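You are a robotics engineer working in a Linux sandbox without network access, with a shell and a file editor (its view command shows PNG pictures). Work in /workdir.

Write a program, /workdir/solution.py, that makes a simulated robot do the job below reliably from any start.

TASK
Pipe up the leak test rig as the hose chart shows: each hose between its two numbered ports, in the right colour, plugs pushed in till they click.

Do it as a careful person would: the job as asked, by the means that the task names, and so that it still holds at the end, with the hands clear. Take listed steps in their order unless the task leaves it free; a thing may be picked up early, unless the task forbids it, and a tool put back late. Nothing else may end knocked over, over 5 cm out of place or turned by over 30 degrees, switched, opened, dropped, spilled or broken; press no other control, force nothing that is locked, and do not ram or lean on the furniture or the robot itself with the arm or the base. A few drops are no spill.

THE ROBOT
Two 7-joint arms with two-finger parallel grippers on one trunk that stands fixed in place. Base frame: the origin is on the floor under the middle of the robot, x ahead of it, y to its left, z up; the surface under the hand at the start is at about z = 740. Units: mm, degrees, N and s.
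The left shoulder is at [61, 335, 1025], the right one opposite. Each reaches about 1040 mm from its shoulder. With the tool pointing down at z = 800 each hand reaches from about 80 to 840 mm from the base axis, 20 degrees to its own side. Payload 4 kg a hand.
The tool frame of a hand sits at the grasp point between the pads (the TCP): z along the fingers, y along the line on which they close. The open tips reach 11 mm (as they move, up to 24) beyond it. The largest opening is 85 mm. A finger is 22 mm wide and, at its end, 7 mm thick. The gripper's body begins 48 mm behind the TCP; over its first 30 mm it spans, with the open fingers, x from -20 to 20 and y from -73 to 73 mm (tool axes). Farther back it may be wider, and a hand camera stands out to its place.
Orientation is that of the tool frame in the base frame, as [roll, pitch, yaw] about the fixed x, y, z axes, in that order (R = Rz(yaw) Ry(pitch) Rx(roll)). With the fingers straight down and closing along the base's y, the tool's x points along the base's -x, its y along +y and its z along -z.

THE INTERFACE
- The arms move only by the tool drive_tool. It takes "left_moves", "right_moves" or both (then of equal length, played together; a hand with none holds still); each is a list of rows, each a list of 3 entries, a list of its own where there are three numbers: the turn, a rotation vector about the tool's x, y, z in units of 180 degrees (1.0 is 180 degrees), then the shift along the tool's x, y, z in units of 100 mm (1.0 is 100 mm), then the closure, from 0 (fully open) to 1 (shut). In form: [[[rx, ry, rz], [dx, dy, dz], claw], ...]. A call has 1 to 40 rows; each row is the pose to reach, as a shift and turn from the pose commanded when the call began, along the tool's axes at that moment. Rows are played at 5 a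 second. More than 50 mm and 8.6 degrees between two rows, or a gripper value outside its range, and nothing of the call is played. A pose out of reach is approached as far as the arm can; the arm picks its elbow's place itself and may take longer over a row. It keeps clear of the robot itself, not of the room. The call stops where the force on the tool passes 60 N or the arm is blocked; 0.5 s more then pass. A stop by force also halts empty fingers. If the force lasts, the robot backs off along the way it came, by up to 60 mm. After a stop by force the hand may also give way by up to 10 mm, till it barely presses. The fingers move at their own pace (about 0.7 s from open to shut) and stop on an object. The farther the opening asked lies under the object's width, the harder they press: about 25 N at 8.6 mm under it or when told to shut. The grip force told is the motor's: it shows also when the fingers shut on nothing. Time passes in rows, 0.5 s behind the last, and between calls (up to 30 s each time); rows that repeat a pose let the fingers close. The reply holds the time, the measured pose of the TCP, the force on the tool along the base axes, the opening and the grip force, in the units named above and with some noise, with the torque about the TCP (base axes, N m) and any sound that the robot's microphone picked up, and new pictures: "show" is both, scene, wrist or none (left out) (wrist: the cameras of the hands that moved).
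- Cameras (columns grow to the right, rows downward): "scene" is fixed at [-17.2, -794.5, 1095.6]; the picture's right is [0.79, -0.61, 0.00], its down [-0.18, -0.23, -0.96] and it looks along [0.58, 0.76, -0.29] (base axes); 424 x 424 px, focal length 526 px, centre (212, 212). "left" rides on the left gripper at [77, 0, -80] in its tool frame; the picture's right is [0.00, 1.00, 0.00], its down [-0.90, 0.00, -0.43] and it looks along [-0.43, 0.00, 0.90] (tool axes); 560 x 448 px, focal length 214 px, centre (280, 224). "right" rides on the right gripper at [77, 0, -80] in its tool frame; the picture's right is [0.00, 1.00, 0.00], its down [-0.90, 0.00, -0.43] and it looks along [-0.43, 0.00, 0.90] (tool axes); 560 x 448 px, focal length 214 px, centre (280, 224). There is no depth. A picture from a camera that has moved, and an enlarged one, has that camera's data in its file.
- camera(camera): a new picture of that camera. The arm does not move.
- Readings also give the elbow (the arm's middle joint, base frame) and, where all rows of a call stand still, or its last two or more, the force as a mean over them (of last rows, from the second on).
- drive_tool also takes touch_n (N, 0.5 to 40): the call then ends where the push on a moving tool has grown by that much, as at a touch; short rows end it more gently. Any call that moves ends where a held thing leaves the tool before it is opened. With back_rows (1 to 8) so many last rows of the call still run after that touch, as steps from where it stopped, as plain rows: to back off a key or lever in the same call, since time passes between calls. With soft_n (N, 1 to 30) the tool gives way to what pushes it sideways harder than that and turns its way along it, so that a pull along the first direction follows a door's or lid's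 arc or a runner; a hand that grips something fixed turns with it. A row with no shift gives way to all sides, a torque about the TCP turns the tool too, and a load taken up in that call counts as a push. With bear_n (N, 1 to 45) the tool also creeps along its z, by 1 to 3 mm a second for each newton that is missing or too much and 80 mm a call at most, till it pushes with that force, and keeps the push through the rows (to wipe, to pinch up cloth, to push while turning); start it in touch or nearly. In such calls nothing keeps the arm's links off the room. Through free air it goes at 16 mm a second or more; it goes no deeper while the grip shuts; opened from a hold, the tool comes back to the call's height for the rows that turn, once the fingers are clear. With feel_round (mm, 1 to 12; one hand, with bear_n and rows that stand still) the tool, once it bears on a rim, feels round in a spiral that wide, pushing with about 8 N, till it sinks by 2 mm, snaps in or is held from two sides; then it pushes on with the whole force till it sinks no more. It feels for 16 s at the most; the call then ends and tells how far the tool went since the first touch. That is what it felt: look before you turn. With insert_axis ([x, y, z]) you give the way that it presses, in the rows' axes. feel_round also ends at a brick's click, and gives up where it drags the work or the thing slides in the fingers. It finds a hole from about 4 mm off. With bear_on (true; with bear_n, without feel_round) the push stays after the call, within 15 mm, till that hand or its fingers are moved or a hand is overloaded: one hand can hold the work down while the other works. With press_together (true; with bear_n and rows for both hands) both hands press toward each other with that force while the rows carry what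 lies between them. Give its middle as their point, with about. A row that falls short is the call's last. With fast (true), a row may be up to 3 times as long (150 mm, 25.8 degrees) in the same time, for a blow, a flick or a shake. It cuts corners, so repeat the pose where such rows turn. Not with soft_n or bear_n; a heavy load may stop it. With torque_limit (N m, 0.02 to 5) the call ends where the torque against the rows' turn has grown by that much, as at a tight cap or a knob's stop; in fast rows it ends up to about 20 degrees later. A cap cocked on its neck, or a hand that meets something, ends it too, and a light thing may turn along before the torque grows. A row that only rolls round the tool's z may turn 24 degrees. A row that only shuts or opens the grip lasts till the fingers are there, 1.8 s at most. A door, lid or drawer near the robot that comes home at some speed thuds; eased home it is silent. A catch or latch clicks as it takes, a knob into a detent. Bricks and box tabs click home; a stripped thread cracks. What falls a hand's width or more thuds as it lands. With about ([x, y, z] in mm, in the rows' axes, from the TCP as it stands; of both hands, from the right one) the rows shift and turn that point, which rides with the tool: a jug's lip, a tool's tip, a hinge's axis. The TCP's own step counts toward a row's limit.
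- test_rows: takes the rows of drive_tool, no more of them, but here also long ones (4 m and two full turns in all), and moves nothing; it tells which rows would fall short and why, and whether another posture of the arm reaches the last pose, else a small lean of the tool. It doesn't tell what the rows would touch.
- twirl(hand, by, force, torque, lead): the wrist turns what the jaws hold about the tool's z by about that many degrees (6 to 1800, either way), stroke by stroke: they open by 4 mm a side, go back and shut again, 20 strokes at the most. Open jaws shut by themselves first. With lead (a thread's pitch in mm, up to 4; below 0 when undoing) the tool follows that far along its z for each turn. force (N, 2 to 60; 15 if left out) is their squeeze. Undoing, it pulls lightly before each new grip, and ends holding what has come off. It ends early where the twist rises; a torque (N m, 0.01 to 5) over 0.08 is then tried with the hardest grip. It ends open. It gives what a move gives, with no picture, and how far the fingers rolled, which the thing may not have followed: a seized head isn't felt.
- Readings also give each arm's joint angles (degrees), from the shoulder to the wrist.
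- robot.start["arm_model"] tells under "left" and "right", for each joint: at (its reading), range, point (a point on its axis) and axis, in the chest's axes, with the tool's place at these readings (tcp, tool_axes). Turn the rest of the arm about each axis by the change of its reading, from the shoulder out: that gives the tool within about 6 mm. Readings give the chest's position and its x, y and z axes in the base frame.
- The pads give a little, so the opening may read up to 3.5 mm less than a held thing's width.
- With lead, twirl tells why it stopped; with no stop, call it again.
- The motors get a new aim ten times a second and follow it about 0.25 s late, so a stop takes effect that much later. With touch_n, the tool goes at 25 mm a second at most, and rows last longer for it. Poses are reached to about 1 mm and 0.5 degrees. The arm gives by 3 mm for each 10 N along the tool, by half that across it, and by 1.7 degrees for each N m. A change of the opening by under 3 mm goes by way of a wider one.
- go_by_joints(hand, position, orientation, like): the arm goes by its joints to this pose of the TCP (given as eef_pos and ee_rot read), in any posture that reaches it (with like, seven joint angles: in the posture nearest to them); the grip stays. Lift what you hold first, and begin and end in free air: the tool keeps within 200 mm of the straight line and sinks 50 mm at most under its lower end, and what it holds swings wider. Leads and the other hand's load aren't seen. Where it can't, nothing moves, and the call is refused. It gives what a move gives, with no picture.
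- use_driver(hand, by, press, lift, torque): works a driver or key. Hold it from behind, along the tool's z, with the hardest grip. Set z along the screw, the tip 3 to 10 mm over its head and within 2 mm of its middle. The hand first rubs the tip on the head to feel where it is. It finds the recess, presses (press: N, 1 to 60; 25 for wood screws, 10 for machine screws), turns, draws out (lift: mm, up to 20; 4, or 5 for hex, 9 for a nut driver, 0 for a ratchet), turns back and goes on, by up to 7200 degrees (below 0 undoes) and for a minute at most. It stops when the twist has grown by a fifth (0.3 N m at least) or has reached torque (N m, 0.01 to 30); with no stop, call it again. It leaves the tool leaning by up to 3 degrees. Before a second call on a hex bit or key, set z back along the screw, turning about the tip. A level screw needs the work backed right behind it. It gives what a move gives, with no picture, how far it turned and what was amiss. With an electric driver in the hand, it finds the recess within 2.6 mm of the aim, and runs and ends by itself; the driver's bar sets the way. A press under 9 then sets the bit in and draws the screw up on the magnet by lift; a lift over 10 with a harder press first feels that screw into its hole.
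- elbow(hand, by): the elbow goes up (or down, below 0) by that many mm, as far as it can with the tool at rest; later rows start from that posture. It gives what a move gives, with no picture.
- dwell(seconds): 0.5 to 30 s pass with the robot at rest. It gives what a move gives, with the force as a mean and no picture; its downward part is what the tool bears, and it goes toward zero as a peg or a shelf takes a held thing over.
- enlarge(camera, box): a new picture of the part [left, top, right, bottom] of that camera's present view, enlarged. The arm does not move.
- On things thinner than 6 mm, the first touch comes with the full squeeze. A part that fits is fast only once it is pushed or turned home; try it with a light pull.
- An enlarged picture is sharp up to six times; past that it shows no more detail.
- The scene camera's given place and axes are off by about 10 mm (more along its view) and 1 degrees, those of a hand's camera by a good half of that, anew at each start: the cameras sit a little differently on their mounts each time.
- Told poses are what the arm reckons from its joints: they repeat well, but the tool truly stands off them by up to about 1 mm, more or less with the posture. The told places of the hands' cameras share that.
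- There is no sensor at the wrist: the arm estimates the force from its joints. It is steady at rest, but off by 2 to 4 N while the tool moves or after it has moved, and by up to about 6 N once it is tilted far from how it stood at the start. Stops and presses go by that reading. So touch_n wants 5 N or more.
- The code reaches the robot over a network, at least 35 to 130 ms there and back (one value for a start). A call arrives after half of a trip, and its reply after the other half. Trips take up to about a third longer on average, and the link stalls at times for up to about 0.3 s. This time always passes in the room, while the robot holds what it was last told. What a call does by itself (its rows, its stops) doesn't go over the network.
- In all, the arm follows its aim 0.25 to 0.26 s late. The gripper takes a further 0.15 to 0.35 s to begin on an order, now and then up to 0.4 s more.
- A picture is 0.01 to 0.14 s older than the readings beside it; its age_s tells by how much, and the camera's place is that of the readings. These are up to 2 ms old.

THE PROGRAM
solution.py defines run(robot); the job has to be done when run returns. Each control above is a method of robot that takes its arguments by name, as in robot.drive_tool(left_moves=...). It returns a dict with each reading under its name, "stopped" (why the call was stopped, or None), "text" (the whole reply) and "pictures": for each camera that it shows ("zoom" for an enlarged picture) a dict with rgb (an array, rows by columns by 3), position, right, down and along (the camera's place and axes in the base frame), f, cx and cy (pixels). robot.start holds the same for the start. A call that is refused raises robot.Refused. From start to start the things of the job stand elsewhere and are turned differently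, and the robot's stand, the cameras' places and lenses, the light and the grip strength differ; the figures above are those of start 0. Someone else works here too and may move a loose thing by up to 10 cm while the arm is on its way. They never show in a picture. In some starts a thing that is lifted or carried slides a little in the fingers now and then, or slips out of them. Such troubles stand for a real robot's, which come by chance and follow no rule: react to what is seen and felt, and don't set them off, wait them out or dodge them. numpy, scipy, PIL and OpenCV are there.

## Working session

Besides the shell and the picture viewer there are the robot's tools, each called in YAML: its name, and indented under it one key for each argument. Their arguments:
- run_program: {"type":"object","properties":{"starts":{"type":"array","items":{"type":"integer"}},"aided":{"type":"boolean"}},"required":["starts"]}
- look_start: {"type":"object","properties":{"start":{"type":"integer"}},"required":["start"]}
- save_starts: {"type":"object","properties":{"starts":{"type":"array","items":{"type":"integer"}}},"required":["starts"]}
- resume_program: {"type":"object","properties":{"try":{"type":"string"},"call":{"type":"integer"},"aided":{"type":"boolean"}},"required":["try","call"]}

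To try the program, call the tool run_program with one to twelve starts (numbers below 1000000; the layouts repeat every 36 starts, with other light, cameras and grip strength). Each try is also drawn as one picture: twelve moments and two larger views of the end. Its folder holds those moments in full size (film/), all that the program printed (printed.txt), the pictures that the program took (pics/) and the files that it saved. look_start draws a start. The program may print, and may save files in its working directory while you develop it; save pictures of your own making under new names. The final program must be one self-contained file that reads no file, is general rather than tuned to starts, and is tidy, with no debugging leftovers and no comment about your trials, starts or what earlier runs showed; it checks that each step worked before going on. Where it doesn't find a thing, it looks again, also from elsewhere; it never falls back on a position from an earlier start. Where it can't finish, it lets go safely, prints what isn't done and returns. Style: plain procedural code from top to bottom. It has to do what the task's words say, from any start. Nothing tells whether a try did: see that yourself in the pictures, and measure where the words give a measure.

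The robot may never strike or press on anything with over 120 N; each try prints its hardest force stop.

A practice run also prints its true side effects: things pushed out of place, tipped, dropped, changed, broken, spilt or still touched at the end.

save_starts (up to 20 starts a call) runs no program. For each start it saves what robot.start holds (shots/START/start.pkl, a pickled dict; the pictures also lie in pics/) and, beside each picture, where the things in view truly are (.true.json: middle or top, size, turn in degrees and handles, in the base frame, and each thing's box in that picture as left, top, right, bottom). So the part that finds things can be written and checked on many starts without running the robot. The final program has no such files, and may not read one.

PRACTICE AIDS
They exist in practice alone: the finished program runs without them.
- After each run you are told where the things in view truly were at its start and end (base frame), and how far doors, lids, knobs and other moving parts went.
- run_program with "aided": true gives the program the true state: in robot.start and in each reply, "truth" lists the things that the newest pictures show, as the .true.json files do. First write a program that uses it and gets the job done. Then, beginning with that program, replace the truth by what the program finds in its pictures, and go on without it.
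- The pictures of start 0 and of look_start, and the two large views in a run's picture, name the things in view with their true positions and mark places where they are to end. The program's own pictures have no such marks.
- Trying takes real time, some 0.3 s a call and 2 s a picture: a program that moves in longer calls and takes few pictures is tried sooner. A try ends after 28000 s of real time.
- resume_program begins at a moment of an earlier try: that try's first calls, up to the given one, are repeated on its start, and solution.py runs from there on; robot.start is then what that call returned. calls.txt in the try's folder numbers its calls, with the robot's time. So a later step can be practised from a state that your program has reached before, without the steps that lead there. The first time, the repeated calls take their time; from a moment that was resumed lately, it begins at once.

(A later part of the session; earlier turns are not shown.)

```bash
cd /workdir; cat src/60_grasps.py src/80_steps.py src/90_job.py
```

```text
# ---------------------------------------------------------------- grasps

CAMERA_BOX = np.array([77.0, 0, -80]) + 18 * np.array(list(itertools.product((1, -1), repeat=3)))


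def spare_reach(hand, place, axes):
    """How much farther the arm could stretch or fold with the tool at this pose."""
    wrist = np.linalg.norm(place - 310 * axes[:, 2] - SHOULDER[hand])
    return min(730 - wrist, wrist - 243)


def half_sizes(rise, opening):
    """Half the width and half the span of the hand, so far up from its finger tips."""
    return (np.interp(rise, [36, 38, 98, 102], [11, 20, 20, 45]),
            opening / 2 + np.interp(rise, [6, 9, 50], [8, 12, 31]))


def room_for(grasp, balls):
    """The least gap between the hand, with what is between its fingers, and the balls."""
    local = (balls[:, :3] - grasp["place"]) @ grasp["axes"]
    rise = TIPS - local[:, 2]
    width, span = half_sizes(rise + balls[:, 3], grasp["opening"])
    gaps = np.c_[np.abs(local[:, 0]) - width, np.abs(local[:, 1]) - span, -rise]
    gaps = np.linalg.norm(np.maximum(gaps, 0), axis=1) + np.minimum(gaps.max(1), 0)
    return np.min(gaps - balls[:, 3], initial=20)


def clear_of_fixtures(grasp):
    """Whether the hand keeps off the bench, the rig and what stands beside the rig's stretch of bench."""
    rise = np.array([0.0, 9, 25, 38, 50, 75, 102, 150])
    width, span = half_sizes(rise, grasp["opening"])
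    corners = [np.c_[a * width, b * span, TIPS - rise] for a in (1, -1) for b in (1, -1)]
    back, left, height = bench_place(grasp["place"] + np.concatenate(corners + [CAMERA_BOX]) @ grasp["axes"].T)
    beyond = np.abs(left) - bench_place(RIG["ports"][0])[1]
    at_rig = (back < np.where(height < 10, 9, 3)) & (height < 85) & (beyond < 60)
    at_bench = (height < 0.5) & (back < EDGE + 8)
    return not np.any(at_rig | at_bench | ((beyond > 185) & (height < 80)))


def priced(grasp, balls, price):
    """The grasp with its room, and its price raised where it is tight or like one that came to nothing."""
    room = room_for(grasp, balls)
    misses = sum(np.linalg.norm(grasp["point"] - point) < 12 for point in MISSED)
    return dict(grasp, room=room, price=price + 1.5 * max(3.5 - room, 0) + 5 * misses)


def plug_grasps(scene, plug):
    """Ways to grip a plug, the best first. Fingers that come down twisted turn the plug as they shut."""
    frame = plug_axes(plug["nose"])
    local = (scene["balls"][:, :3] - plug["middle"]) @ frame
    own = (np.abs(local[:, 0] - 3) < 27.5) & (np.abs(local[:, 1:]).max(1) < 7.1) & (scene["balls"][:, 3] < 3)
    own |= np.linalg.norm(local - [-BODY - CONE - 5, 0, 0], axis=1) < 7
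    balls = scene["balls"][~own & (np.linalg.norm(local, axis=1) < 130)]
    pitch = np.degrees(np.arcsin(plug["nose"][2]))
    marks = plug["middle"] + np.mgrid[-12:13:4, -5:6:10, 0:1].reshape(3, -1).T @ frame.T
    grasps = []
    for along, depth, (opening, twist), lean, roll in itertools.product(
            (-3, 1, -7, -11), (4, 1.5, -1), ((26, 0), (20, 0), (30, 20), (30, -20)), (LEAN, 25, 35), (0, -12, 12)):
        axes, point = frame @ attitude(twist, lean, roll), plug_points(plug, along)
        grasp = {"axes": axes, "opening": opening, "place": point - (TIPS - depth) * axes[:, 2],
                 "point": point, "marks": marks, "colour": plug["colour"], "widths": (12, 18.5)}
        if -30 < lean + pitch < 40 and clear_of_fixtures(grasp):
            grasps.append(priced(grasp, balls, abs(along + 3) / 6 + (4 - depth) / 3 + abs(26 - opening) / 5
                                 + (lean - LEAN) / 10 + abs(roll) / 8 + abs(twist) / 20))
    return sorted((grasp for grasp in grasps if grasp["room"] > 0 and grasp["price"] < 10),
                  key=lambda grasp: grasp["price"])


def hose_grasps(scene, hose, wanted, spread, leans):
    """Ways to grip a hose within spread of its point number wanted: the two best for each way of
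    holding the hand. One that leans grips with the corners of its fingers and leaves a bend as it is."""
    points = hose["points"]
    grasps = {kind: [] for kind in itertools.product((0, 180), leans)}
    for index in range(max(wanted - spread, 3), min(wanted + spread + 1, len(points) - 3)):
        point, tangent = points[index], unit(points[index + 2] - points[index - 2])
        back, _, height = bench_place(point)
        depth = min(7.0, height - 0.8) if back < EDGE + 35 else 7.0
        near = scene["balls"][np.linalg.norm(scene["balls"][:, :3] - point, axis=1) < 110]
        balls = near[cKDTree(points[max(index - 5, 0):index + 6]).query(near[:, :3])[0] > 2.9]
        for opening, (flip, lean) in itertools.product((20, 14), grasps):
            axes = attitude(heading(tangent) + flip, lean)
            grasp = {"axes": axes, "opening": opening, "point": point, "index": index, "tangent": tangent,
                     "place": point - depth * UP - axes @ [11 * np.sign(lean), 0, TIPS],
                     "marks": points[index - 2:index + 3], "colour": hose["colour"], "widths": (2.5, 8.5)}
            if abs(tangent[2]) < 0.8 and (back < EDGE or depth > 0) and clear_of_fixtures(grasp):
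                grasp = priced(grasp, balls, abs(index - wanted) / 4 + (20 - opening) / 4
                               + abs(abs(lean) - leans[0]) / 15)
                grasps[flip, lean] += [grasp] * bool(grasp["room"] > -1)
    return [grasp for kind in grasps.values() for grasp in sorted(kind, key=lambda grasp: grasp["price"])[:2]]


def over(grasp, gap):
    """The pose from which the hand goes straight down its fingers to a grasp."""
    return grasp["place"] - gap * grasp["axes"][:, 2], grasp["axes"]


def lifted_off(pose):
    """Where the hand goes, above all hoses, when it has let go at a pose."""
    place, axes = pose
    return at_height(place - 60 * axes[:, 2], max(175, place[2] - TABLE + 45)), axes


def is_like(pose, other):
    return np.linalg.norm(pose[0] - other[0]) < 20 and angle_between(pose[1], other[1]) < 9


def in_reach(robot, hand, poses):
    """Whether the arm can go from where it is through these poses."""
    counts = [int(angle_between(a[1], b[1]) / 45) + 1 + int(np.linalg.norm(a[0] - b[0]) / 120)
              for a, b in zip([tool_pose(hand)] + poses, poses)]
    try:
        return "short" not in robot.test_rows(**{hand + "_moves": rows_through(hand, poses, counts)})["text"]
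    except robot.Refused:
        return False


def make_room(robot, hand, places):
    """Put the other hand aside, so that this one can work at these places."""
    other = OTHER[hand]
    aside = max(330, max(SIDE[other] * bench_place(np.array(places))[1]) + 380)
    if SIDE[other] * bench_place(tool_pose(other)[0])[1] < aside - 30:
        hover(robot, [on_bench(260, SIDE[each] * (170 if each == hand else aside), 240) for each in HANDS])


def best_plan(robot, plans):
    """Of plans (grasp, poses that follow it), the cheapest that an arm can carry out, with its hand."""
    options = []
    for grasp, poses in plans:
        path = [over(grasp, 135), over(grasp, 0)] + poses + [lifted_off(poses[-1])]
        wound = max(abs(heading(np.cross(axes[:, 1], UP))) for _, axes in path)
        for hand in HANDS:
            spare = min(spare_reach(hand, *pose) for pose in path)
            across = max(-SIDE[hand] * place[1] for place, _ in path)
            if spare > 0 and wound < 150:
                price = grasp["price"] + max(25 - spare, 0) / 25 + across / 300 + max(wound - 100, 0) / 40
                options.append((price, hand, grasp, path))
    refused = []
    for _, hand, grasp, path in sorted(options, key=lambda option: option[0]):
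        if len(refused) < 30 and not any(hand == arm and is_like(path[1], old[1]) and is_like(path[-2], old[-2])
                                         for arm, old in refused):
            make_room(robot, hand, [place for place, _ in path])
            if in_reach(robot, hand, path):
                return hand, grasp, path[2:-1]
            refused.append((hand, path))
    return None


# ---------------------------------------------------------------- steps of the job

def lane_of(port):
    return bench_place(RIG["ports"][port])[1]


def course_of(hose):
    """Points along a hose and its plugs."""
    return np.concatenate([hose["points"]] + [plug_points(plug, np.arange(-20, 31, 5.0)) for plug in hose["plugs"]])


def clearance(points, hoses):
    """How far each of the points is from the nearest of the hoses, seen from above."""
    taken = np.concatenate([course_of(hose) for hose in hoses] + [UP[None]])
    return cKDTree(taken[:, :2]).query(points[..., :2])[0]


def other_hoses(scene, hose):
    return [other for other in scene["hoses"] if other is not hose]


def seen_from_plug(hose, plug):
    """The hose with its points counted from this plug."""
    return hose if plug is hose["plugs"][0] else dict(hose, points=hose["points"][::-1], plugs=hose["plugs"][::-1])


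def hose_pose(grasp, point, swing):
    """The tool's pose that has the gripped spot of a hose at point, turned by the rotation swing."""
    return point + swing @ (grasp["place"] - grasp["point"]), swing @ grasp["axes"]


def turn_onto(direction, wanted, most=180):
    """The turn about the upright, by most degrees at most, that gives a direction the wanted heading."""
    return turn(UP * np.clip((heading(wanted) - heading(direction) + 180) % 360 - 180, -most, most))


def hanging_route(plug, lane):
    """A plug's route, as (middle, pitch), on which its hose hangs free and then sets down in a lane."""
    back, left, _ = bench_place(plug["middle"])
    return [(on_bench(np.clip(back, 90, 130), left, 200), 5), (on_bench(100, left, 335), 15),
            (on_bench(70, lane, 335), 15), (on_bench(70, lane, 305), 15), (on_bench(100, lane, 190), 5)]


def plug_plans(scene, plug, route):
    """Plans to grip a plug, take it clear of the rig and then along a route."""
    plans = []
    for grasp in plug_grasps(scene, plug):
        held = centred(seen_from(over(grasp, 0), plug))
        back, _, height = bench_place(plug["middle"])
        clear = grasp["place"] - max(55 - back, 0) * RIG["ahead"] + (0 if "port" in plug else 5) * UP
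        poses = [(clear, grasp["axes"]), (clear + max(60 - height, 0) * UP, grasp["axes"])]
        plans.append((grasp, poses + [tool_for(held, middle, pitch) for middle, pitch in route]))
    return plans


def leg_plans(scene, hose, plug, routes):
    """Plans to grip the hose behind a plug, turn the plug towards the rig and take it along one of the
    routes, each given with its price. High up the plug hangs under the hand; low down it trails in front."""
    plans = []
    for grasp, most, (route, price) in itertools.product(
            hose_grasps(scene, seen_from_plug(hose, plug), 4, 20, (0, 20, -20)), (100, 45), routes):
        behind = BODY + CONE + STRIDE * grasp["index"]
        swing = turn_onto(-grasp["tangent"], RIG["ahead"], most)
        lifted = at_height(grasp["point"], max(grasp["point"][2] - TABLE + 15, 45))
        poses = [hose_pose(grasp, lifted - max(50 - bench_place(plug["middle"])[0], 0) * RIG["ahead"], np.eye(3))]
        for middle, _ in route:
            share = np.interp(middle[2] - TABLE, (45, 300), (1, 0.25))
            poses.append(hose_pose(grasp, middle - behind * (share * RIG["ahead"] + 0.7 * (1 - share) * UP), swing))
        plans.append((dict(grasp, price=grasp["price"] + price + (100 - most) / 50), poses))
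    return plans


def plug_in(robot, scene, plug, port, landing=None):
    """Take a plug to a port and push it home. With a landing, the whole hose is lifted clear of the others
    and its far end is laid down in front of that port. False if the plug cannot be got at."""
    back, left, _ = bench_place(plug["middle"])
    lane = lane_of(port)
    if landing is None:
        route = [(on_bench(max(back, 60), left, 70), 0)]
    else:
        drop = lane_of(landing) + 50
        route = hanging_route(plug, drop) + [(on_bench(100, (drop + lane) / 2, 110), 0)]
    route += [(on_bench(55, lane, 70), 0), (before_port(RIG["ports"][port], 14), 0)]
    plan = best_plan(robot, plug_plans(scene, plug, route))
    if plan is None:
        return False
    hand, grasp, _ = plan
    CLICKED.discard(port)
    held = seen_from(over(grasp, 0), plug)
    grey = scene["views"][HANDS.index(hand)]["grey"]
    if carry(robot, plan) and not insert(robot, hand, grasp, held, port, grey):
        held = centred(held)
        move(robot, hand, tool_for(held, on_bench(70, lane, 45)), tool_for(held, on_bench(90, lane, 28)), step=20)
    let_go(robot, hand)
    return True


def shift(robot, plans):
    """Carry out the best of the plans and let go. False if none of them is possible."""
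    plan = best_plan(robot, plans)
    if plan is not None:
        carry(robot, plan)
        let_go(robot, plan[0], plan[1]["widths"][0] + 14)
    return plan is not None


def unplug(robot, scene, plug):
    """Pull a plug out of its port and lay it down."""
    return shift(robot, plug_plans(scene, plug, [(on_bench(100, lane_of(plug["port"]), 28), 0)]))


def cheapest_lanes(lanes, prices, count):
    """Up to count lanes that lie well apart, each with its price."""
    best = []
    for price, lane in sorted(zip(prices, lanes)):
        if len(best) < count and all(abs(lane - other) > 45 for other, _ in best):
            best.append((lane, price))
    return best


def parking_lanes(scene, hose, busy):
    """The best lanes along the bench's front edge in which to park a hose.
    Lanes to the right of busy have work going on in front of them."""
    lanes = np.arange(lane_of(-1) - 55, lane_of(0) + 105, 10)
    strips = on_bench(np.arange(205, 421, 15)[:, None], lanes[:, None, None], 0)
    prices = (np.maximum(58 - clearance(strips, other_hoses(scene, hose)), 0).mean(1) / 3 + 0.7 * (lanes < busy)
              + np.abs(lanes - bench_place(hose["points"])[1].mean()) / 250)
    return cheapest_lanes(lanes, prices, 3)


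def left_plug(hose):
    """The plug from which a hose that lies flat bends to the right.
    None if its bend stands on edge, or if its trace has a kink and is not to be trusted."""
    bend = hose["points"][len(hose["points"]) // 2 - 12:][:25]
    normal = unit(np.cross(bend[:-1] - bend.mean(0), bend[1:] - bend.mean(0)).sum(0))
    ways = unit(np.diff(hose["points"], axis=0))
    smooth = np.sum(ways[2:] * ways[:-2], axis=1).min() > 0.3
    return hose["plugs"][int(normal[2] < 0)] if smooth and abs(normal[2]) > 0.6 else None


def plugs_are_inboard(robot, hand, scene, hose):
    """Whether the other hand sees both plugs of the hose that this one holds lie well inside the bench's edge."""
    other, lane = OTHER[hand], bench_place(tool_pose(hand)[0])[1]
    move(robot, other, (on_bench(170, lane + SIDE[other] * 380, 235), attitude(0, 0, -SIDE[other] * 25)), rest=1)
    view = look(robot, other)
    back, left, _ = np.mgrid[120:296:2, -130:130:2, 0:1]
    spots = on_bench(back, lane + left, 8)
    alike = [dict(each, points=UP[None]) for each in other_hoses(scene, hose) if each["colour"] == hose["colour"]]
    shown = purity(sample(view["rgb"], project(view, spots)), hose["colour"]) > 0.3
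    bodies = ndimage.binary_opening(shown & (clearance(spots, alike) > 14), np.ones((7, 7)))
    areas = 4 * np.bincount(ndimage.label(bodies)[0].ravel())[1:]
    return np.sum(areas > 250) + np.sum(areas > 1000) >= 2


def park(robot, scene, hose, busy):
    """Lift a flat hose by its bend till it hangs free, and lay it down at the bench's front edge, out of the
    way of the fitted hoses. Its plugs set down early and trail; where they do not, it is left short of the edge."""
    if left_plug(hose) is None:
        return False
    points, middle = hose["points"], len(hose["points"]) // 2
    legs = sum(points[middle + 18 * way] - points[middle + 8 * way] for way in (1, -1))
    swing = turn_onto(legs, RIG["ahead"])
    ends = np.mean([plug["middle"] for plug in hose["plugs"]], axis=0)
    back, left, _ = bench_place(0.8 * ends + 0.2 * points[middle])
    plans = []
    for grasp, (lane, price), (depth, tilt) in itertools.product(
            hose_grasps(scene, hose, middle, 4, (30, -30, 15, -15, 0)), parking_lanes(scene, hose, busy),
            ((415, 0), (415, 18), (395, 30))):
        way = [(0.7 * grasp["point"] + 0.3 * ends + 130 * UP, np.eye(3)),
               (on_bench(np.clip(back, 90, 190), left, 280), np.eye(3))]
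        way += [(on_bench(depth - short, lane, height), turn(tilt * part * RIG["left"]) @ swing)
                for short, height, part in ((305, 280, 0), (295, 225, 0), (205, 160, 0),
                                            (115, 115, 0.5), (45, 62, 1), (0, 14, 1))]
        plans.append((dict(grasp, price=grasp["price"] + price + tilt / 20), [hose_pose(grasp, *pose) for pose in way]))
    plan = best_plan(robot, plans)
    if plan is None:
        return False
    hand, grasp, poses = plan
    carry(robot, plan)
    at_edge = holds(hand, grasp) and bench_place(tool_pose(hand)[0])[0] > EDGE - 60
    if at_edge and not plugs_are_inboard(robot, hand, scene, hose):
        hanging, landing, trailing, (place, axes) = poses[2:6]
        move(robot, hand, trailing, hanging, landing, trailing, (place - 100 * UP, axes), step=20, rest=1, ease=True)
    let_go(robot, hand, 17)
    return True


def lay_out(robot, scene, hose, towards=None, urge=1):
    """Lift a loose hose by one end till it hangs free, and lay it down again, wide open, where there is room:
    near where it lay or else towards a given lane, the more so the greater the urge."""
    lanes = np.arange(lane_of(-1) + 40, lane_of(0) + 45, 10)
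    patch = on_bench(*np.mgrid[70:221:15, -90:1:15, 0:1].reshape(3, -1, 1)).reshape(11, 7, 3)
    crowding = np.maximum(30 - clearance(patch + lanes[:, None, None, None] * RIG["left"], other_hoses(scene, hose)), 0)
    now = max(bench_place(plug["middle"])[1] for plug in hose["plugs"])
    prices = (crowding.mean((1, 2)) + crowding[:, 1:6, -1].mean(1) + 2 * (np.abs(lanes - now) < 15)
              + urge * np.abs(lanes - (now if towards is None else towards)) / 200)
    plans = []
    for plug in hose["plugs"]:
        plans += leg_plans(scene, hose, plug, [
            (hanging_route(plug, lane - 110) + [(on_bench(105, lane - 10, 90), 0), (on_bench(115, lane, 15), 0)], price)
            for lane, price in cheapest_lanes(lanes, prices, 8)])
    return shift(robot, plans)


def lay_open(robot, scene, hose, plug):
    """Grip a half fitted hose behind its free plug, and lay that plug in the open, facing the rig."""
    ends = seen_from_plug(hose, plug)
    others = other_hoses(scene, hose) + [{"points": ends["points"][45:], "plugs": ends["plugs"][1:]}]
    spots = on_bench(*np.mgrid[70:221:10, -400:441:10, 8:9].reshape(3, -1, 1))
    gaps = clearance(spots[:, None] + np.arange(-40, 31, 10)[:, None] * RIG["ahead"], others).min(1)
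    costs = np.linalg.norm(spots - plug["middle"], axis=1) / 50 + np.maximum(38 - gaps, 0) / 4
    spot = spots[np.argmin(costs + 9 * (np.linalg.norm(spots - ends["plugs"][1]["middle"], axis=1) > 220))]
    route = [(at_height(spot, 45), 0), (at_height(spot, 15), 0)]
    return shift(robot, leg_plans(scene, hose, plug, [(route, 0)]))


# ---------------------------------------------------------------- what to do next

def lies_on(upper, lower):
    """Whether one hose crosses over another."""
    first, second = course_of(upper), course_of(lower)
    distances, nearest = cKDTree(second[:, :2]).query(first[:, :2])
    rises = (first[:, 2] - second[nearest, 2])[distances < 4]
    return upper is not lower and np.sum(np.clip(rises, -6, 6)) > 3


def topmost(hose, loose):
    """The loose hose that is on top of the heap in which this one lies."""
    for _ in loose:
        hose = next((other for other in loose if lies_on(other, hose)), hose)
    return hose


def is_in_front(hose, first, last):
    """Whether a hose lies where one that is fitted between these ports is going to lie."""
    back, left, _ = bench_place(course_of(hose))
    return np.any((back < LOOP_DEPTH) & (left < lane_of(first) + 15) & (left > lane_of(last) - 35))


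def misplaced(scene, links):
    """The plugs that stick in ports where they must not stay."""
    wrong = []
    for (colour, a, b), hose in itertools.product(links, scene["hoses"]):
        ports = [plug.get("port") for plug in hose["plugs"]] + [None]
        for own, mate in ((a, b), (b, a)):
            if own in ports:
                other_end = ports[1 - ports.index(own)]
                crossed = other_end != mate and (other_end is not None or mate in scene["seated"])
                if hose["colour"] != colour or (crossed and hose["margin"] > 8):
                    wrong.append(scene["seated"][own])
    return sorted(wrong, key=lambda plug: -plug["port"])


def clear_away(robot, scene, hose, busy):
    """Park a hose, or lay it flat so that it can be parked."""
    return park(robot, scene, hose, busy) or lay_out(robot, scene, hose)


def finish_link(robot, scene, loose, fitted, port):
    """Take the other end of the hose whose plug is fitted to its port; failing that, take the hose off again."""
    hose = next(hose for hose in scene["hoses"] if any(plug is fitted for plug in hose["plugs"]))
    upper = topmost(hose, loose)
    return any(plug_in(robot, scene, plug, port)
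               or (upper is not hose and clear_away(robot, scene, upper, lane_of(port)))
               or lay_open(robot, scene, hose, plug)
               for plug in hose["plugs"] if "port" not in plug) or unplug(robot, scene, fitted)


def begin_link(robot, scene, loose, link, idle):
    """Plug the first end of a hose in. Unless that has come to nothing for long, first clear away
    what lies on the hose or in front of its ports."""
    colour, a, b = link
    landing = min(b + 2, PORTS - 1) if b + 1 in scene["seated"] else b
    busy = lane_of(a) + 40
    own = sorted((hose for hose in loose if hose["colour"] == colour), key=lambda hose: (
        not is_in_front(hose, a, landing), topmost(hose, loose) is not hose, -bench_place(hose["points"])[1].mean()))
    for hose in own:
        in_the_way = [other for other in loose if idle < 7 and other is not hose
                      and (lies_on(other, hose) or is_in_front(other, a, landing))]
        if any(clear_away(robot, scene, each, busy) for other in in_the_way for each in (topmost(other, loose), other)):
            return True
        first = left_plug(hose)
        if ((first and plug_in(robot, scene, first, a, landing))
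                or lay_out(robot, scene, hose, lane_of(a), 1 + idle) or park(robot, scene, hose, busy)):
            return True
    return False


def is_home(plug):
    return plug["port"] in CLICKED and plug["out"] < 4.5


def open_links(scene, links):
    """The links that are not yet made as the chart shows them."""
    wrong = [plug["port"] for plug in misplaced(scene, links)]
    home = [port for port, plug in scene["seated"].items() if is_home(plug) and port not in wrong]
    return [link for link in links if link[1] not in home or link[2] not in home]


def take_step(robot, scene, links, idle):
    """Do the next thing that brings the job on. False if nothing could be done."""
    seated = scene["seated"]
    free = [hose for hose in scene["hoses"] if not any("port" in plug for plug in hose["plugs"])]
    loose = [hose for hose in free if len(hose["plugs"]) == 2]
    if any(lay_out(robot, scene, hose) for hose in free if len(hose["plugs"]) == 1):
        return True
    if len(scene["plugs"]) == PORTS and any(unplug(robot, scene, plug) for plug in misplaced(scene, links)):
        return True
    if any(plug_in(robot, scene, plug, port) for port, plug in seated.items() if not is_home(plug)):
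        return True
    for _, a, b in links:
        if (a in seated) != (b in seated):
            return finish_link(robot, scene, loose, *((seated[a], b) if a in seated else (seated[b], a)))
    untouched = [link for link in links if link[1] not in seated]
    return bool(untouched) and begin_link(robot, scene, loose, untouched[0], idle)


def look_over(robot, links, before, idle):
    """Survey the bench; where a plug is missing or a hose is hard to follow, again from other places."""
    scenes = []
    for shift in np.roll([0, 40, -40], -idle):
        scenes.append(survey(robot, links, before, shift))
        if len(scenes[-1]["plugs"]) == PORTS and all(hose["margin"] > 8 for hose in scenes[-1]["hoses"]):
            break
    return max(reversed(scenes), key=lambda scene: len(scene["plugs"]))


def pipe_up(robot, links):
    """Look and act in turns till all links are made, or till nothing has come of many turns."""
    scene, most, idle = None, 0, 0
    while idle < 16:
        scene = look_over(robot, links, scene, idle)
        if not open_links(scene, links):
            return
        idle += 1
        if len(scene["seated"]) > most:
            most, idle = len(scene["seated"]), 0
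            MISSED.clear()
        if not take_step(robot, scene, links, idle):
            idle += 1
    raise Unfinished("no hose is made between ports " + ", ".join(
        "%d and %d (%s)" % (a + 1, b + 1, colour) for colour, a, b in open_links(scene, links)))


def run(robot):
    READINGS.update(robot.start)
    try:
        for hand in filter(is_wound, HANDS):
            unwind(robot, hand, tool_pose(hand))
        measure_rig(robot)
        pipe_up(robot, sorted(read_chart(robot), key=lambda link: link[1]))
        print("All hoses are plugged in as the chart shows.")
    except (Unfinished, robot.Refused) as reason:
        for hand in HANDS:
            if OPENING[hand] < 85:
                let_go(robot, hand)
        print("Not done:", reason)
```

```bash
cd /workdir; cat src/20_camera.py src/30_rig.py src/40_chart.py src/50_survey.py
```

```text
# ---------------------------------------------------------------- cameras

def bench_grey(view):
    """The colour that the bare bench has in a picture."""
    pixels = view["rgb"][:240:2, ::2].reshape(-1, 3)
    if RIG:
        back, left = np.mgrid[40:320:7, -420:480:7, 0:1][:2]
        spots = project(view, on_bench(back, left, 0)).reshape(-1, 2)
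        spots = spots[np.all((spots > 0) & (spots < [559, 255]), axis=1)].astype(int)
        if len(spots) > 50:
            pixels = view["rgb"][spots[:, 1], spots[:, 0]]
    plain = (np.ptp(pixels, axis=1) < 0.27 * pixels.max(1)) & (pixels.mean(1) > 55)
    return np.median(pixels[plain] if plain.any() else pixels, axis=0) + 0.5


def make_view(hand, picture, grey=None):
    """A picture with its camera's data, its colours scaled so that the bench is 1, 1, 1."""
    left, _, right = np.linalg.svd(np.array([picture[key] for key in ("right", "down", "along")]).T)
    view = {"hand": hand, "rgb": np.array(picture["rgb"], np.float32), "lines": joint_lines(hand),
            "told": (np.array(picture["position"], float), left @ right), "f": picture["f"],
            "centre": np.array([picture["cx"], picture["cy"]]) - 0.5}
    view["grey"] = bench_grey(view) if grey is None else grey
    view["rgb"] /= view["grey"]
    return view


def look(robot, hand):
    return make_view(hand, robot.camera(camera=hand)["pictures"][hand])


def look_closely(robot, hand, middle, zoom, grey=None):
    """An enlarged picture round the given pixel of the hand's camera."""
    half = np.array([280.0, 224.0]) / zoom
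    middle = np.clip(middle, half, [560, 448] - half)
    box = [int(round(side)) for side in (*(middle - half), *(middle + half))]
    return make_view(hand, robot.enlarge(camera=hand, box=box)["pictures"]["zoom"], grey)


def camera_pose(view, errors=None):
    errors = ERRORS[view["hand"]] if errors is None else errors
    place, axes = trued(view["told"], view["lines"], errors)
    return place + axes @ errors[7:10], axes @ turn(errors[10:])


def project(view, points, errors=None):
    place, axes = camera_pose(view, errors)
    local = (points - place) @ axes
    return local[..., :2] / np.maximum(local[..., 2:], 1.0) * view["f"] + view["centre"]


def meet_plane(view, pixels, point, normal):
    """Where the rays of the pixels meet a plane."""
    place, axes = camera_pose(view)
    flat = (pixels - view["centre"]) / view["f"]
    rays = flat @ axes[:, :2].T + axes[:, 2]
    return place + rays * (((point - place) @ normal) / (rays @ normal))[..., None]


def sample(image, pixels):
    """The image's values at an array of pixels; 0 outside."""
    grid = pixels.astype(np.float32).reshape(-1, pixels.shape[-2], 2)
    values = cv2.remap(image, grid, None, cv2.INTER_LINEAR)
    return values.reshape(pixels.shape[:-1] + image.shape[2:])


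def tint(rgb, colour):
    """How much a pixel has of a hose's colour: about 1 on the hose and 0 on grey."""
    r, g, b = rgb[..., 0], rgb[..., 1], rgb[..., 2]
    if colour == "red":
        return (r - g - np.maximum(g - b, 0)) / 0.8
    if colour == "blue":
        return np.minimum(b - r, 3 * (g - r))
    return np.minimum(r, 1.3 * g) - b - np.maximum(r - 1.4 * g, 0)


def purity(rgb, colour):
    """Like tint, but the same in light and in shade."""
    return tint(rgb, colour) / (rgb.max(-1) + 0.08)


def find_edges(view, pixels, normals, reach, inside):
    """Look along each normal for the step out of a region; inside(rgb) is 1 in it and 0 beyond.

    Gives the steps' distances from the pixels, and which of them were found."""
    steps = np.arange(-reach - 2.5, reach + 2.6, 0.5)
    rgb = sample(view["rgb"], pixels[:, None] + steps[:, None] * normals[:, None])
    rgb = ndimage.gaussian_filter1d(rgb, 1.2, axis=1)
    member = np.clip(inside(rgb), 0, 1)
    slope = np.linalg.norm(rgb[:, 2:] - rgb[:, :-2], axis=-1)[:, 3:-3]
    drop = member[:, :-8] - member[:, 8:]
    steps = steps[4:-4]
    worth = slope * np.clip(drop, 0, 0.6) * np.exp(-0.5 * (steps / reach) ** 2)
    best = worth[:, 1:-1].argmax(1) + 1
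    each = np.arange(len(best))
    before, peak, after = (slope[each, best + k] for k in (-1, 0, 1))
    shift = np.clip(0.5 * (after - before) / np.maximum(2 * peak - before - after, 1e-6), -1, 1)
    framed = np.all((pixels > reach + 3) & (pixels < np.array([556, 444]) - reach), axis=1)
    return steps[best] + 0.5 * shift, framed & (drop[each, best] > 0.25) & (peak > 0.02)


# ---------------------------------------------------------------- the rig

def brass(rgb):
    return (np.minimum(rgb[..., 0], 1.3 * rgb[..., 1]) - rgb[..., 2]) / (rgb.sum(-1) + 0.3) / 0.2


def ring_likeness(view, middle, left, half_width, half_height, step):
    """How much each point of an upright patch looks like a port; gives the points too."""
    reach = int(11 / step)
    across, high = (np.arange(-int(half / step) - reach, int(half / step) + reach + 1) * step
                    for half in (half_width, half_height))
    points = middle + across[None, :, None] * left + high[:, None, None] * UP
    rgb = sample(view["rgb"], project(view, points))
    radius = np.hypot(*np.mgrid[-reach:reach + 1, -reach:reach + 1]) * step
    ring = cv2.GaussianBlur(((radius > HOLE) & (radius < RING)).astype(np.float32), (0, 0), 1 / step)
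    yellow = brass(rgb)
    likeness = cv2.matchTemplate(yellow, ring, cv2.TM_CCOEFF_NORMED)
    contrast = cv2.matchTemplate(yellow, ring, cv2.TM_CCOEFF) / np.sum((ring - ring.mean()) ** 2)
    return likeness * np.clip(contrast / 0.3, 0, 1), points[reach:-reach, reach:-reach]


def spot_rings(view):
    """Rough places of all that looks like a port, taken to be at the ports' height."""
    height = (TABLE + PORT_HEIGHT) * UP
    found = []
    for x in np.arange(400.0, 950.0, 8.0):
        likeness, points = ring_likeness(view, height + [x, 0, 0], level(90), 650, 5, 1.0)
        peaks = (likeness > 0.6) & (likeness == ndimage.maximum_filter(likeness, 21))
        found += zip(likeness[peaks], meet_plane(view, project(view, points[peaks]), height, UP))
    rings = []
    for _, place in sorted(found, key=lambda ring: -ring[0]):
        if all(np.linalg.norm(place - other) > 25 for other in rings):
            rings.append(place)
    return np.array(rings).reshape(-1, 3)


def row_of_rings(rings):
    """The largest set of rings that lie in one row across the bench, from left to right."""
    best = rings[:0]
    for a, b in itertools.combinations(rings, 2):
        along = unit(a - b)
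        row = rings[np.abs((rings - a) @ np.cross(along, UP)) < 7]
        if abs(along[1]) > 0.8 and len(row) > len(best):
            best = row
    return best[np.argsort(-best[:, 1])]


def ring_pixel(view, port, left, search):
    """The pixel of the middle of the ring that is expected near port, or None."""
    likeness, points = ring_likeness(view, port, left, search, search, 0.5)
    if likeness.max() < 0.55:
        return None
    port = points.reshape(-1, 3)[likeness.argmax()]
    angles = np.radians(np.arange(0, 360, 10))[:, None]
    spokes = np.cos(angles) * left + np.sin(angles) * UP
    rim = project(view, port + RING * spokes)
    along = unit(np.roll(rim, 1, 0) - np.roll(rim, -1, 0))
    normals = along[:, ::-1] * [1, -1]
    normals *= np.sign(np.sum(normals * (rim - rim.mean(0)), axis=1))[:, None]
    offsets, seen = find_edges(view, rim, normals, max(1.5, np.ptp(rim[:, 0]) / 12), brass)
    if seen.sum() < 24:
        return None
    design = np.c_[normals, np.ones(len(rim))][seen]
    fit = least_squares(lambda x: design @ x - offsets[seen], np.zeros(3), loss="cauchy", f_scale=0.3)
    return project(view, port) + fit.x[:2] if np.median(np.abs(fit.fun)) < 0.5 else None


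def adjust(views, sightings, ports):
    """Fit the row of ports and the errors of the arms and their cameras to sightings (view, port, column, row)."""
    hands = sorted({view["hand"] for view in views})
    likely = np.tile([0.08] * 7 + [5, 5, 9, 0.7, 0.7, 0.7], len(hands))

    def parts_of(x):
        errors, (offset, slope, height), lanes, sway = np.split(x, np.cumsum([len(likely), 3, len(ports)]))
        row = np.c_[offset + slope / 100 * lanes, lanes, np.full(len(ports), height)]
        return dict(zip(hands, errors.reshape(-1, 13))), row, sway.reshape(-1, 3)

    def misfit(x):
        errors, row, sway = parts_of(x)
        gaps = [x[:len(likely)] / likely, sway.ravel() / 0.15, (row - ports).ravel() / 30]
        for index, view in enumerate(views):
            own = sightings[sightings[:, 0] == index]
            pixels = project(view, row[own[:, 1].astype(int)] + sway[index], errors[view["hand"]])
            gaps.append((pixels - own[:, 2:]).ravel() / 0.2)
        return np.concatenate(gaps)

    slope, offset = np.polyfit(ports[:, 1], ports[:, 0], 1)
    start = np.r_[np.ravel([ERRORS[hand] for hand in hands]), offset, 100 * slope, ports[:, 2].mean(), ports[:, 1],
                  np.zeros(3 * len(views))]
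    errors, row, _ = parts_of(least_squares(misfit, start, loss="soft_l1", f_scale=1.5, x_scale="jac", max_nfev=30).x)
    ERRORS.update(errors)
    return row


def sight_ports(views, ports, search):
    left = unit(ports[0] - ports[-1])
    sightings = []
    for (index, view), (number, port) in itertools.product(enumerate(views), enumerate(ports)):
        pixel = ring_pixel(view, port, left, search)
        if pixel is not None:
            sightings.append([index, number, *pixel])
    return np.array(sightings).reshape(-1, 4)


def refine_row(views, ports, stages):
    """Adjust the ports to the views in stages (how many views, how far off a ring is looked for).
    Gives those that two views or more bear out."""
    for count, search in stages:
        if len(ports) < 2:
            return ports
        sightings = sight_ports(views[:count], ports, search)
        ports = adjust(views[:count], sightings, ports)
    return ports[np.bincount(sightings[:, 1].astype(int), minlength=len(ports)) > 1]


def row_in(views, rows):
    """The whole row of ports. Each hand's row is first made true by its own views, the nearest to its first
    view first, since a camera that sits askew would else take one ring for the next."""
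    ports = np.concatenate([refine_row(views[k::2], row, ((2, 15), (3, 15), (99, 12), (99, 5)))
                            for k, row in enumerate(rows)])
    ports = ports[np.argsort(-ports[:, 1])]
    return refine_row(views, ports[np.diff(ports[:, 1], prepend=np.inf) < -20], ((99, 7), (99, 3)))


def look_with_both(robot, places, axes):
    move_hands(robot, {hand: [(place, axes)] for hand, place in zip(HANDS, places)}, rest=1)
    return [look(robot, hand) for hand in HANDS]


def look_round(robot, middle):
    """Views of the rig from many sides, by the left and the right hand in turn."""
    def places(offset):
        return np.array([middle + offset + SIDE[hand] * 200 * level(90) for hand in HANDS])

    halfway = (places([-90, 0, 100]) + [tool_pose(hand)[0] for hand in HANDS]) / 2
    views = look_with_both(robot, halfway, attitude(0, 38))
    for *offset, yaw, lean, roll in ((-90, 0, 100, 0, 40, 0), (-90, -55, 95, 26, 34, 0), (-85, -45, 95, 0, 32, 18),
                                     (-60, 0, 115, 0, 12, 0), (-85, 45, 95, 0, 32, -18),
                                     (-90, 55, 95, -26, 34, 0), (-60, 0, 70, 0, 30, 0),
                                     (-110, 130, 170, 0, 10, 0), (-200, 0, 150, 0, 5, 0), (-110, -130, 170, 0, 10, 0)):
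        views += look_with_both(robot, places(offset), attitude(yaw, lean, roll))
    return views


def measure_rig(robot):
    """Find the ports, and learn how the hands' cameras sit by seeing them from many sides."""
    for x, y, z, lean in ((470, 0, 940, 38), (500, 70, 970, 32), (440, -70, 960, 38), (420, 30, 1000, 25)):
        ERRORS.update({hand: np.zeros(13) for hand in HANDS})
        views = look_with_both(robot, [np.array([x, y + SIDE[hand] * 160.0, z]) for hand in HANDS], attitude(0, lean))
        rows = [row_of_rings(spot_rings(view)) for view in views]
        if min(len(row) for row in rows) < 6:
            continue
        ports = row_in(views + look_round(robot, (rows[0][0] + rows[1][-1]) / 2), rows)
        if len(ports) == PORTS and np.ptp(np.diff(ports[:, 1])) < 15:
            left = unit(ports[0] - ports[-1])
            RIG.update(ports=ports, left=left, ahead=np.cross(left, UP), middle=ports.mean(0) * [1, 1, 0])
            return
    raise Unfinished("the rig's %d ports were not found" % PORTS)


def on_bench(back, left, height):
    """The point so far back from the rig's face, left of its middle and over the bench."""
    return RIG["middle"] - back * RIG["ahead"] + left * RIG["left"] + (TABLE + height) * UP


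def bench_place(points):
    """How far points are back from the rig's face, left of its middle and over the bench."""
    offsets = points - on_bench(0, 0, 0)
    return -offsets @ RIG["ahead"], offsets @ RIG["left"], offsets @ UP


# ---------------------------------------------------------------- the chart

def flat_card(view):
    """The largest white card in the view, upright and square on, with its paper at 1, 1, 1."""
    light = cv2.GaussianBlur(view["rgb"][..., 0], (0, 0), 1.0)
    paper = light > 0.72 * np.percentile(light, 92)
    paper = ndimage.binary_opening(ndimage.binary_fill_holes(paper), np.ones((15, 15)))
    outlines = cv2.findContours(paper.astype(np.uint8), cv2.RETR_EXTERNAL, cv2.CHAIN_APPROX_NONE)[0]
    if not outlines:
        return None
    outline = max(outlines, key=cv2.contourArea)
    corners = cv2.approxPolyN(outline, 4, ensure_convex=True).reshape(-1, 2).astype(np.float32)
    if len(corners) != 4:
        return None
    places = meet_plane(view, corners, on_bench(-150, 0, 0), RIG["ahead"])
    places -= places.mean(0)
    order = np.argsort(np.arctan2(places[:, 2], places @ RIG["left"]))
    frame = np.float32([[800, 600], [0, 600], [0, 0], [800, 0]])
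    card = cv2.warpPerspective(view["rgb"], cv2.getPerspectiveTransform(corners[order], frame), (800, 600))
    return card / np.percentile(card.reshape(-1, 3), 75, axis=0)


def chart_lines(card):
    """For each line that hangs from the row of ports: its colour, its column and the row of its end."""
    lines = []
    for colour in COLOURS:
        ink = tint(card, colour)
        ink = ink > 0.4 * np.percentile(ink, 99)
        ink &= ~ndimage.binary_dilation(ndimage.binary_opening(ink, np.ones((16, 24))), iterations=30)
        strokes = ndimage.binary_opening(ndimage.binary_closing(ink, np.ones((14, 1))), np.ones((22, 1)))
        for rows, columns in ndimage.find_objects(ndimage.label(strokes)[0]):
            lines.append((colour, (columns.start + columns.stop) // 2, rows.start, rows.stop, ink))
    top = np.median([line[2] for line in lines] or [0])
    return sorted((line for line in lines if abs(line[2] - top) < 20), key=lambda line: line[1])


def chart_links(card):
    """The hoses that the card's diagram shows, as (colour, left port, right port); None if unclear."""
    lines = chart_lines(card)
    links = []
    for (first, a), (second, b) in itertools.combinations(enumerate(lines), 2):
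        if a[0] == b[0] and abs(a[3] - b[3]) < 14:
            bar = a[4][min(a[3], b[3]) - 10:max(a[3], b[3]) + 2, a[1]:b[1]]
            if bar.any(0).mean() > 0.7:
                links.append((a[0], first, second))
    return links if sorted(port for link in links for port in link[1:]) == list(range(PORTS)) else None


def read_chart(robot):
    for back, left, height, lean in ((130, 90, 350, 62), (110, 40, 330, 62), (150, 130, 330, 66),
                                     (90, 70, 370, 55)):
        move_hands(robot, {"left": [(on_bench(back, left, height), attitude(0, lean))],
                           "right": [(on_bench(200, -330, 300), attitude())]}, rest=1)
        view = look(robot, "left")
        for zoom in (1.8, 1.4):
            middle = project(view, on_bench(-150, 0, 230))
            card = flat_card(look_closely(robot, "left", middle, zoom, view["grey"]))
            links = None if card is None else chart_links(card)
            if links:
                return links
    raise Unfinished("the hose chart could not be read")


# ---------------------------------------------------------------- the space over the bench

CELL = np.array([2.0, 2.0, 3.0])     # size of a voxel
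GRID = (240, 520, 46)                # voxels ahead, to the left and up


def grid_corner():
    return on_bench(476, -500, -33)


def voxel_of(points):
    """Index of each point's voxel in a flattened volume; points outside go to the empty rim."""
    cells = np.rint((points - grid_corner()) / CELL).astype(int)
    return np.ravel_multi_index(np.moveaxis(cells, -1, 0), GRID, mode="clip")


def place_of(voxels):
    return np.stack(np.unravel_index(voxels, GRID), -1) * CELL + grid_corner()


def votes(view):
    """Each pixel's vote for red, blue, yellow and black along its ray, and the votes' weights."""
    rgb = view["rgb"]
    tints = np.stack([tint(rgb, colour) for colour in COLOURS], -1)
    strongest = np.clip(cv2.dilate(tints, np.ones((5, 5))), 0.4, 0.7)
    shown = np.clip((tints / strongest - 0.2) / 0.75, 0, 1)
    black = np.clip((0.9 - rgb.max(-1, keepdims=True)) / 0.4, 0, 1) * (1 - shown.max(-1, keepdims=True))
    shown = np.concatenate([shown, black], -1)
    weights = 1 - 0.8 * (shown.max(-1, keepdims=True) - shown)
    fingers = cv2.morphologyEx(black, cv2.MORPH_OPEN, np.ones((13, 13)))
    fingers[:250] = 0
    weights[cv2.dilate(fingers, np.ones((17, 17))) > 0.5] = 0
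    return np.log(0.1 + 0.9 * shown) * weights, weights


def carve(views):
    """For red, blue, yellow and black: how well all views agree that it fills each voxel."""
    total, weight = np.zeros((2, GRID[2], GRID[0], GRID[1], 4), np.float32)
    for view in views:
        place, axes = camera_pose(view)
        lens = np.array([[view["f"], 0, view["centre"][0]], [0, view["f"], view["centre"][1]], [0, 0, 1]])
        images = votes(view)
        for layer in range(1, GRID[2] - 1):
            plane = np.c_[[0, CELL[1], 0], [CELL[0], 0, 0], grid_corner() + layer * CELL[2] * UP - place]
            for volume, image in zip((total, weight), images):
                volume[layer] += cv2.warpPerspective(image, lens @ axes.T @ plane, (GRID[1], GRID[0]),
                                                     flags=cv2.INTER_LINEAR | cv2.WARP_INVERSE_MAP)
    agreed = np.exp(total / (weight + 1e-3)) * np.clip(weight - 0.8, 0, 1)
    agreed[:, [0, -1]] = agreed[:, :, [0, -1]] = 0
    return dict(zip(COLOURS + ("black",), np.ascontiguousarray(agreed.transpose(3, 1, 2, 0))))
```

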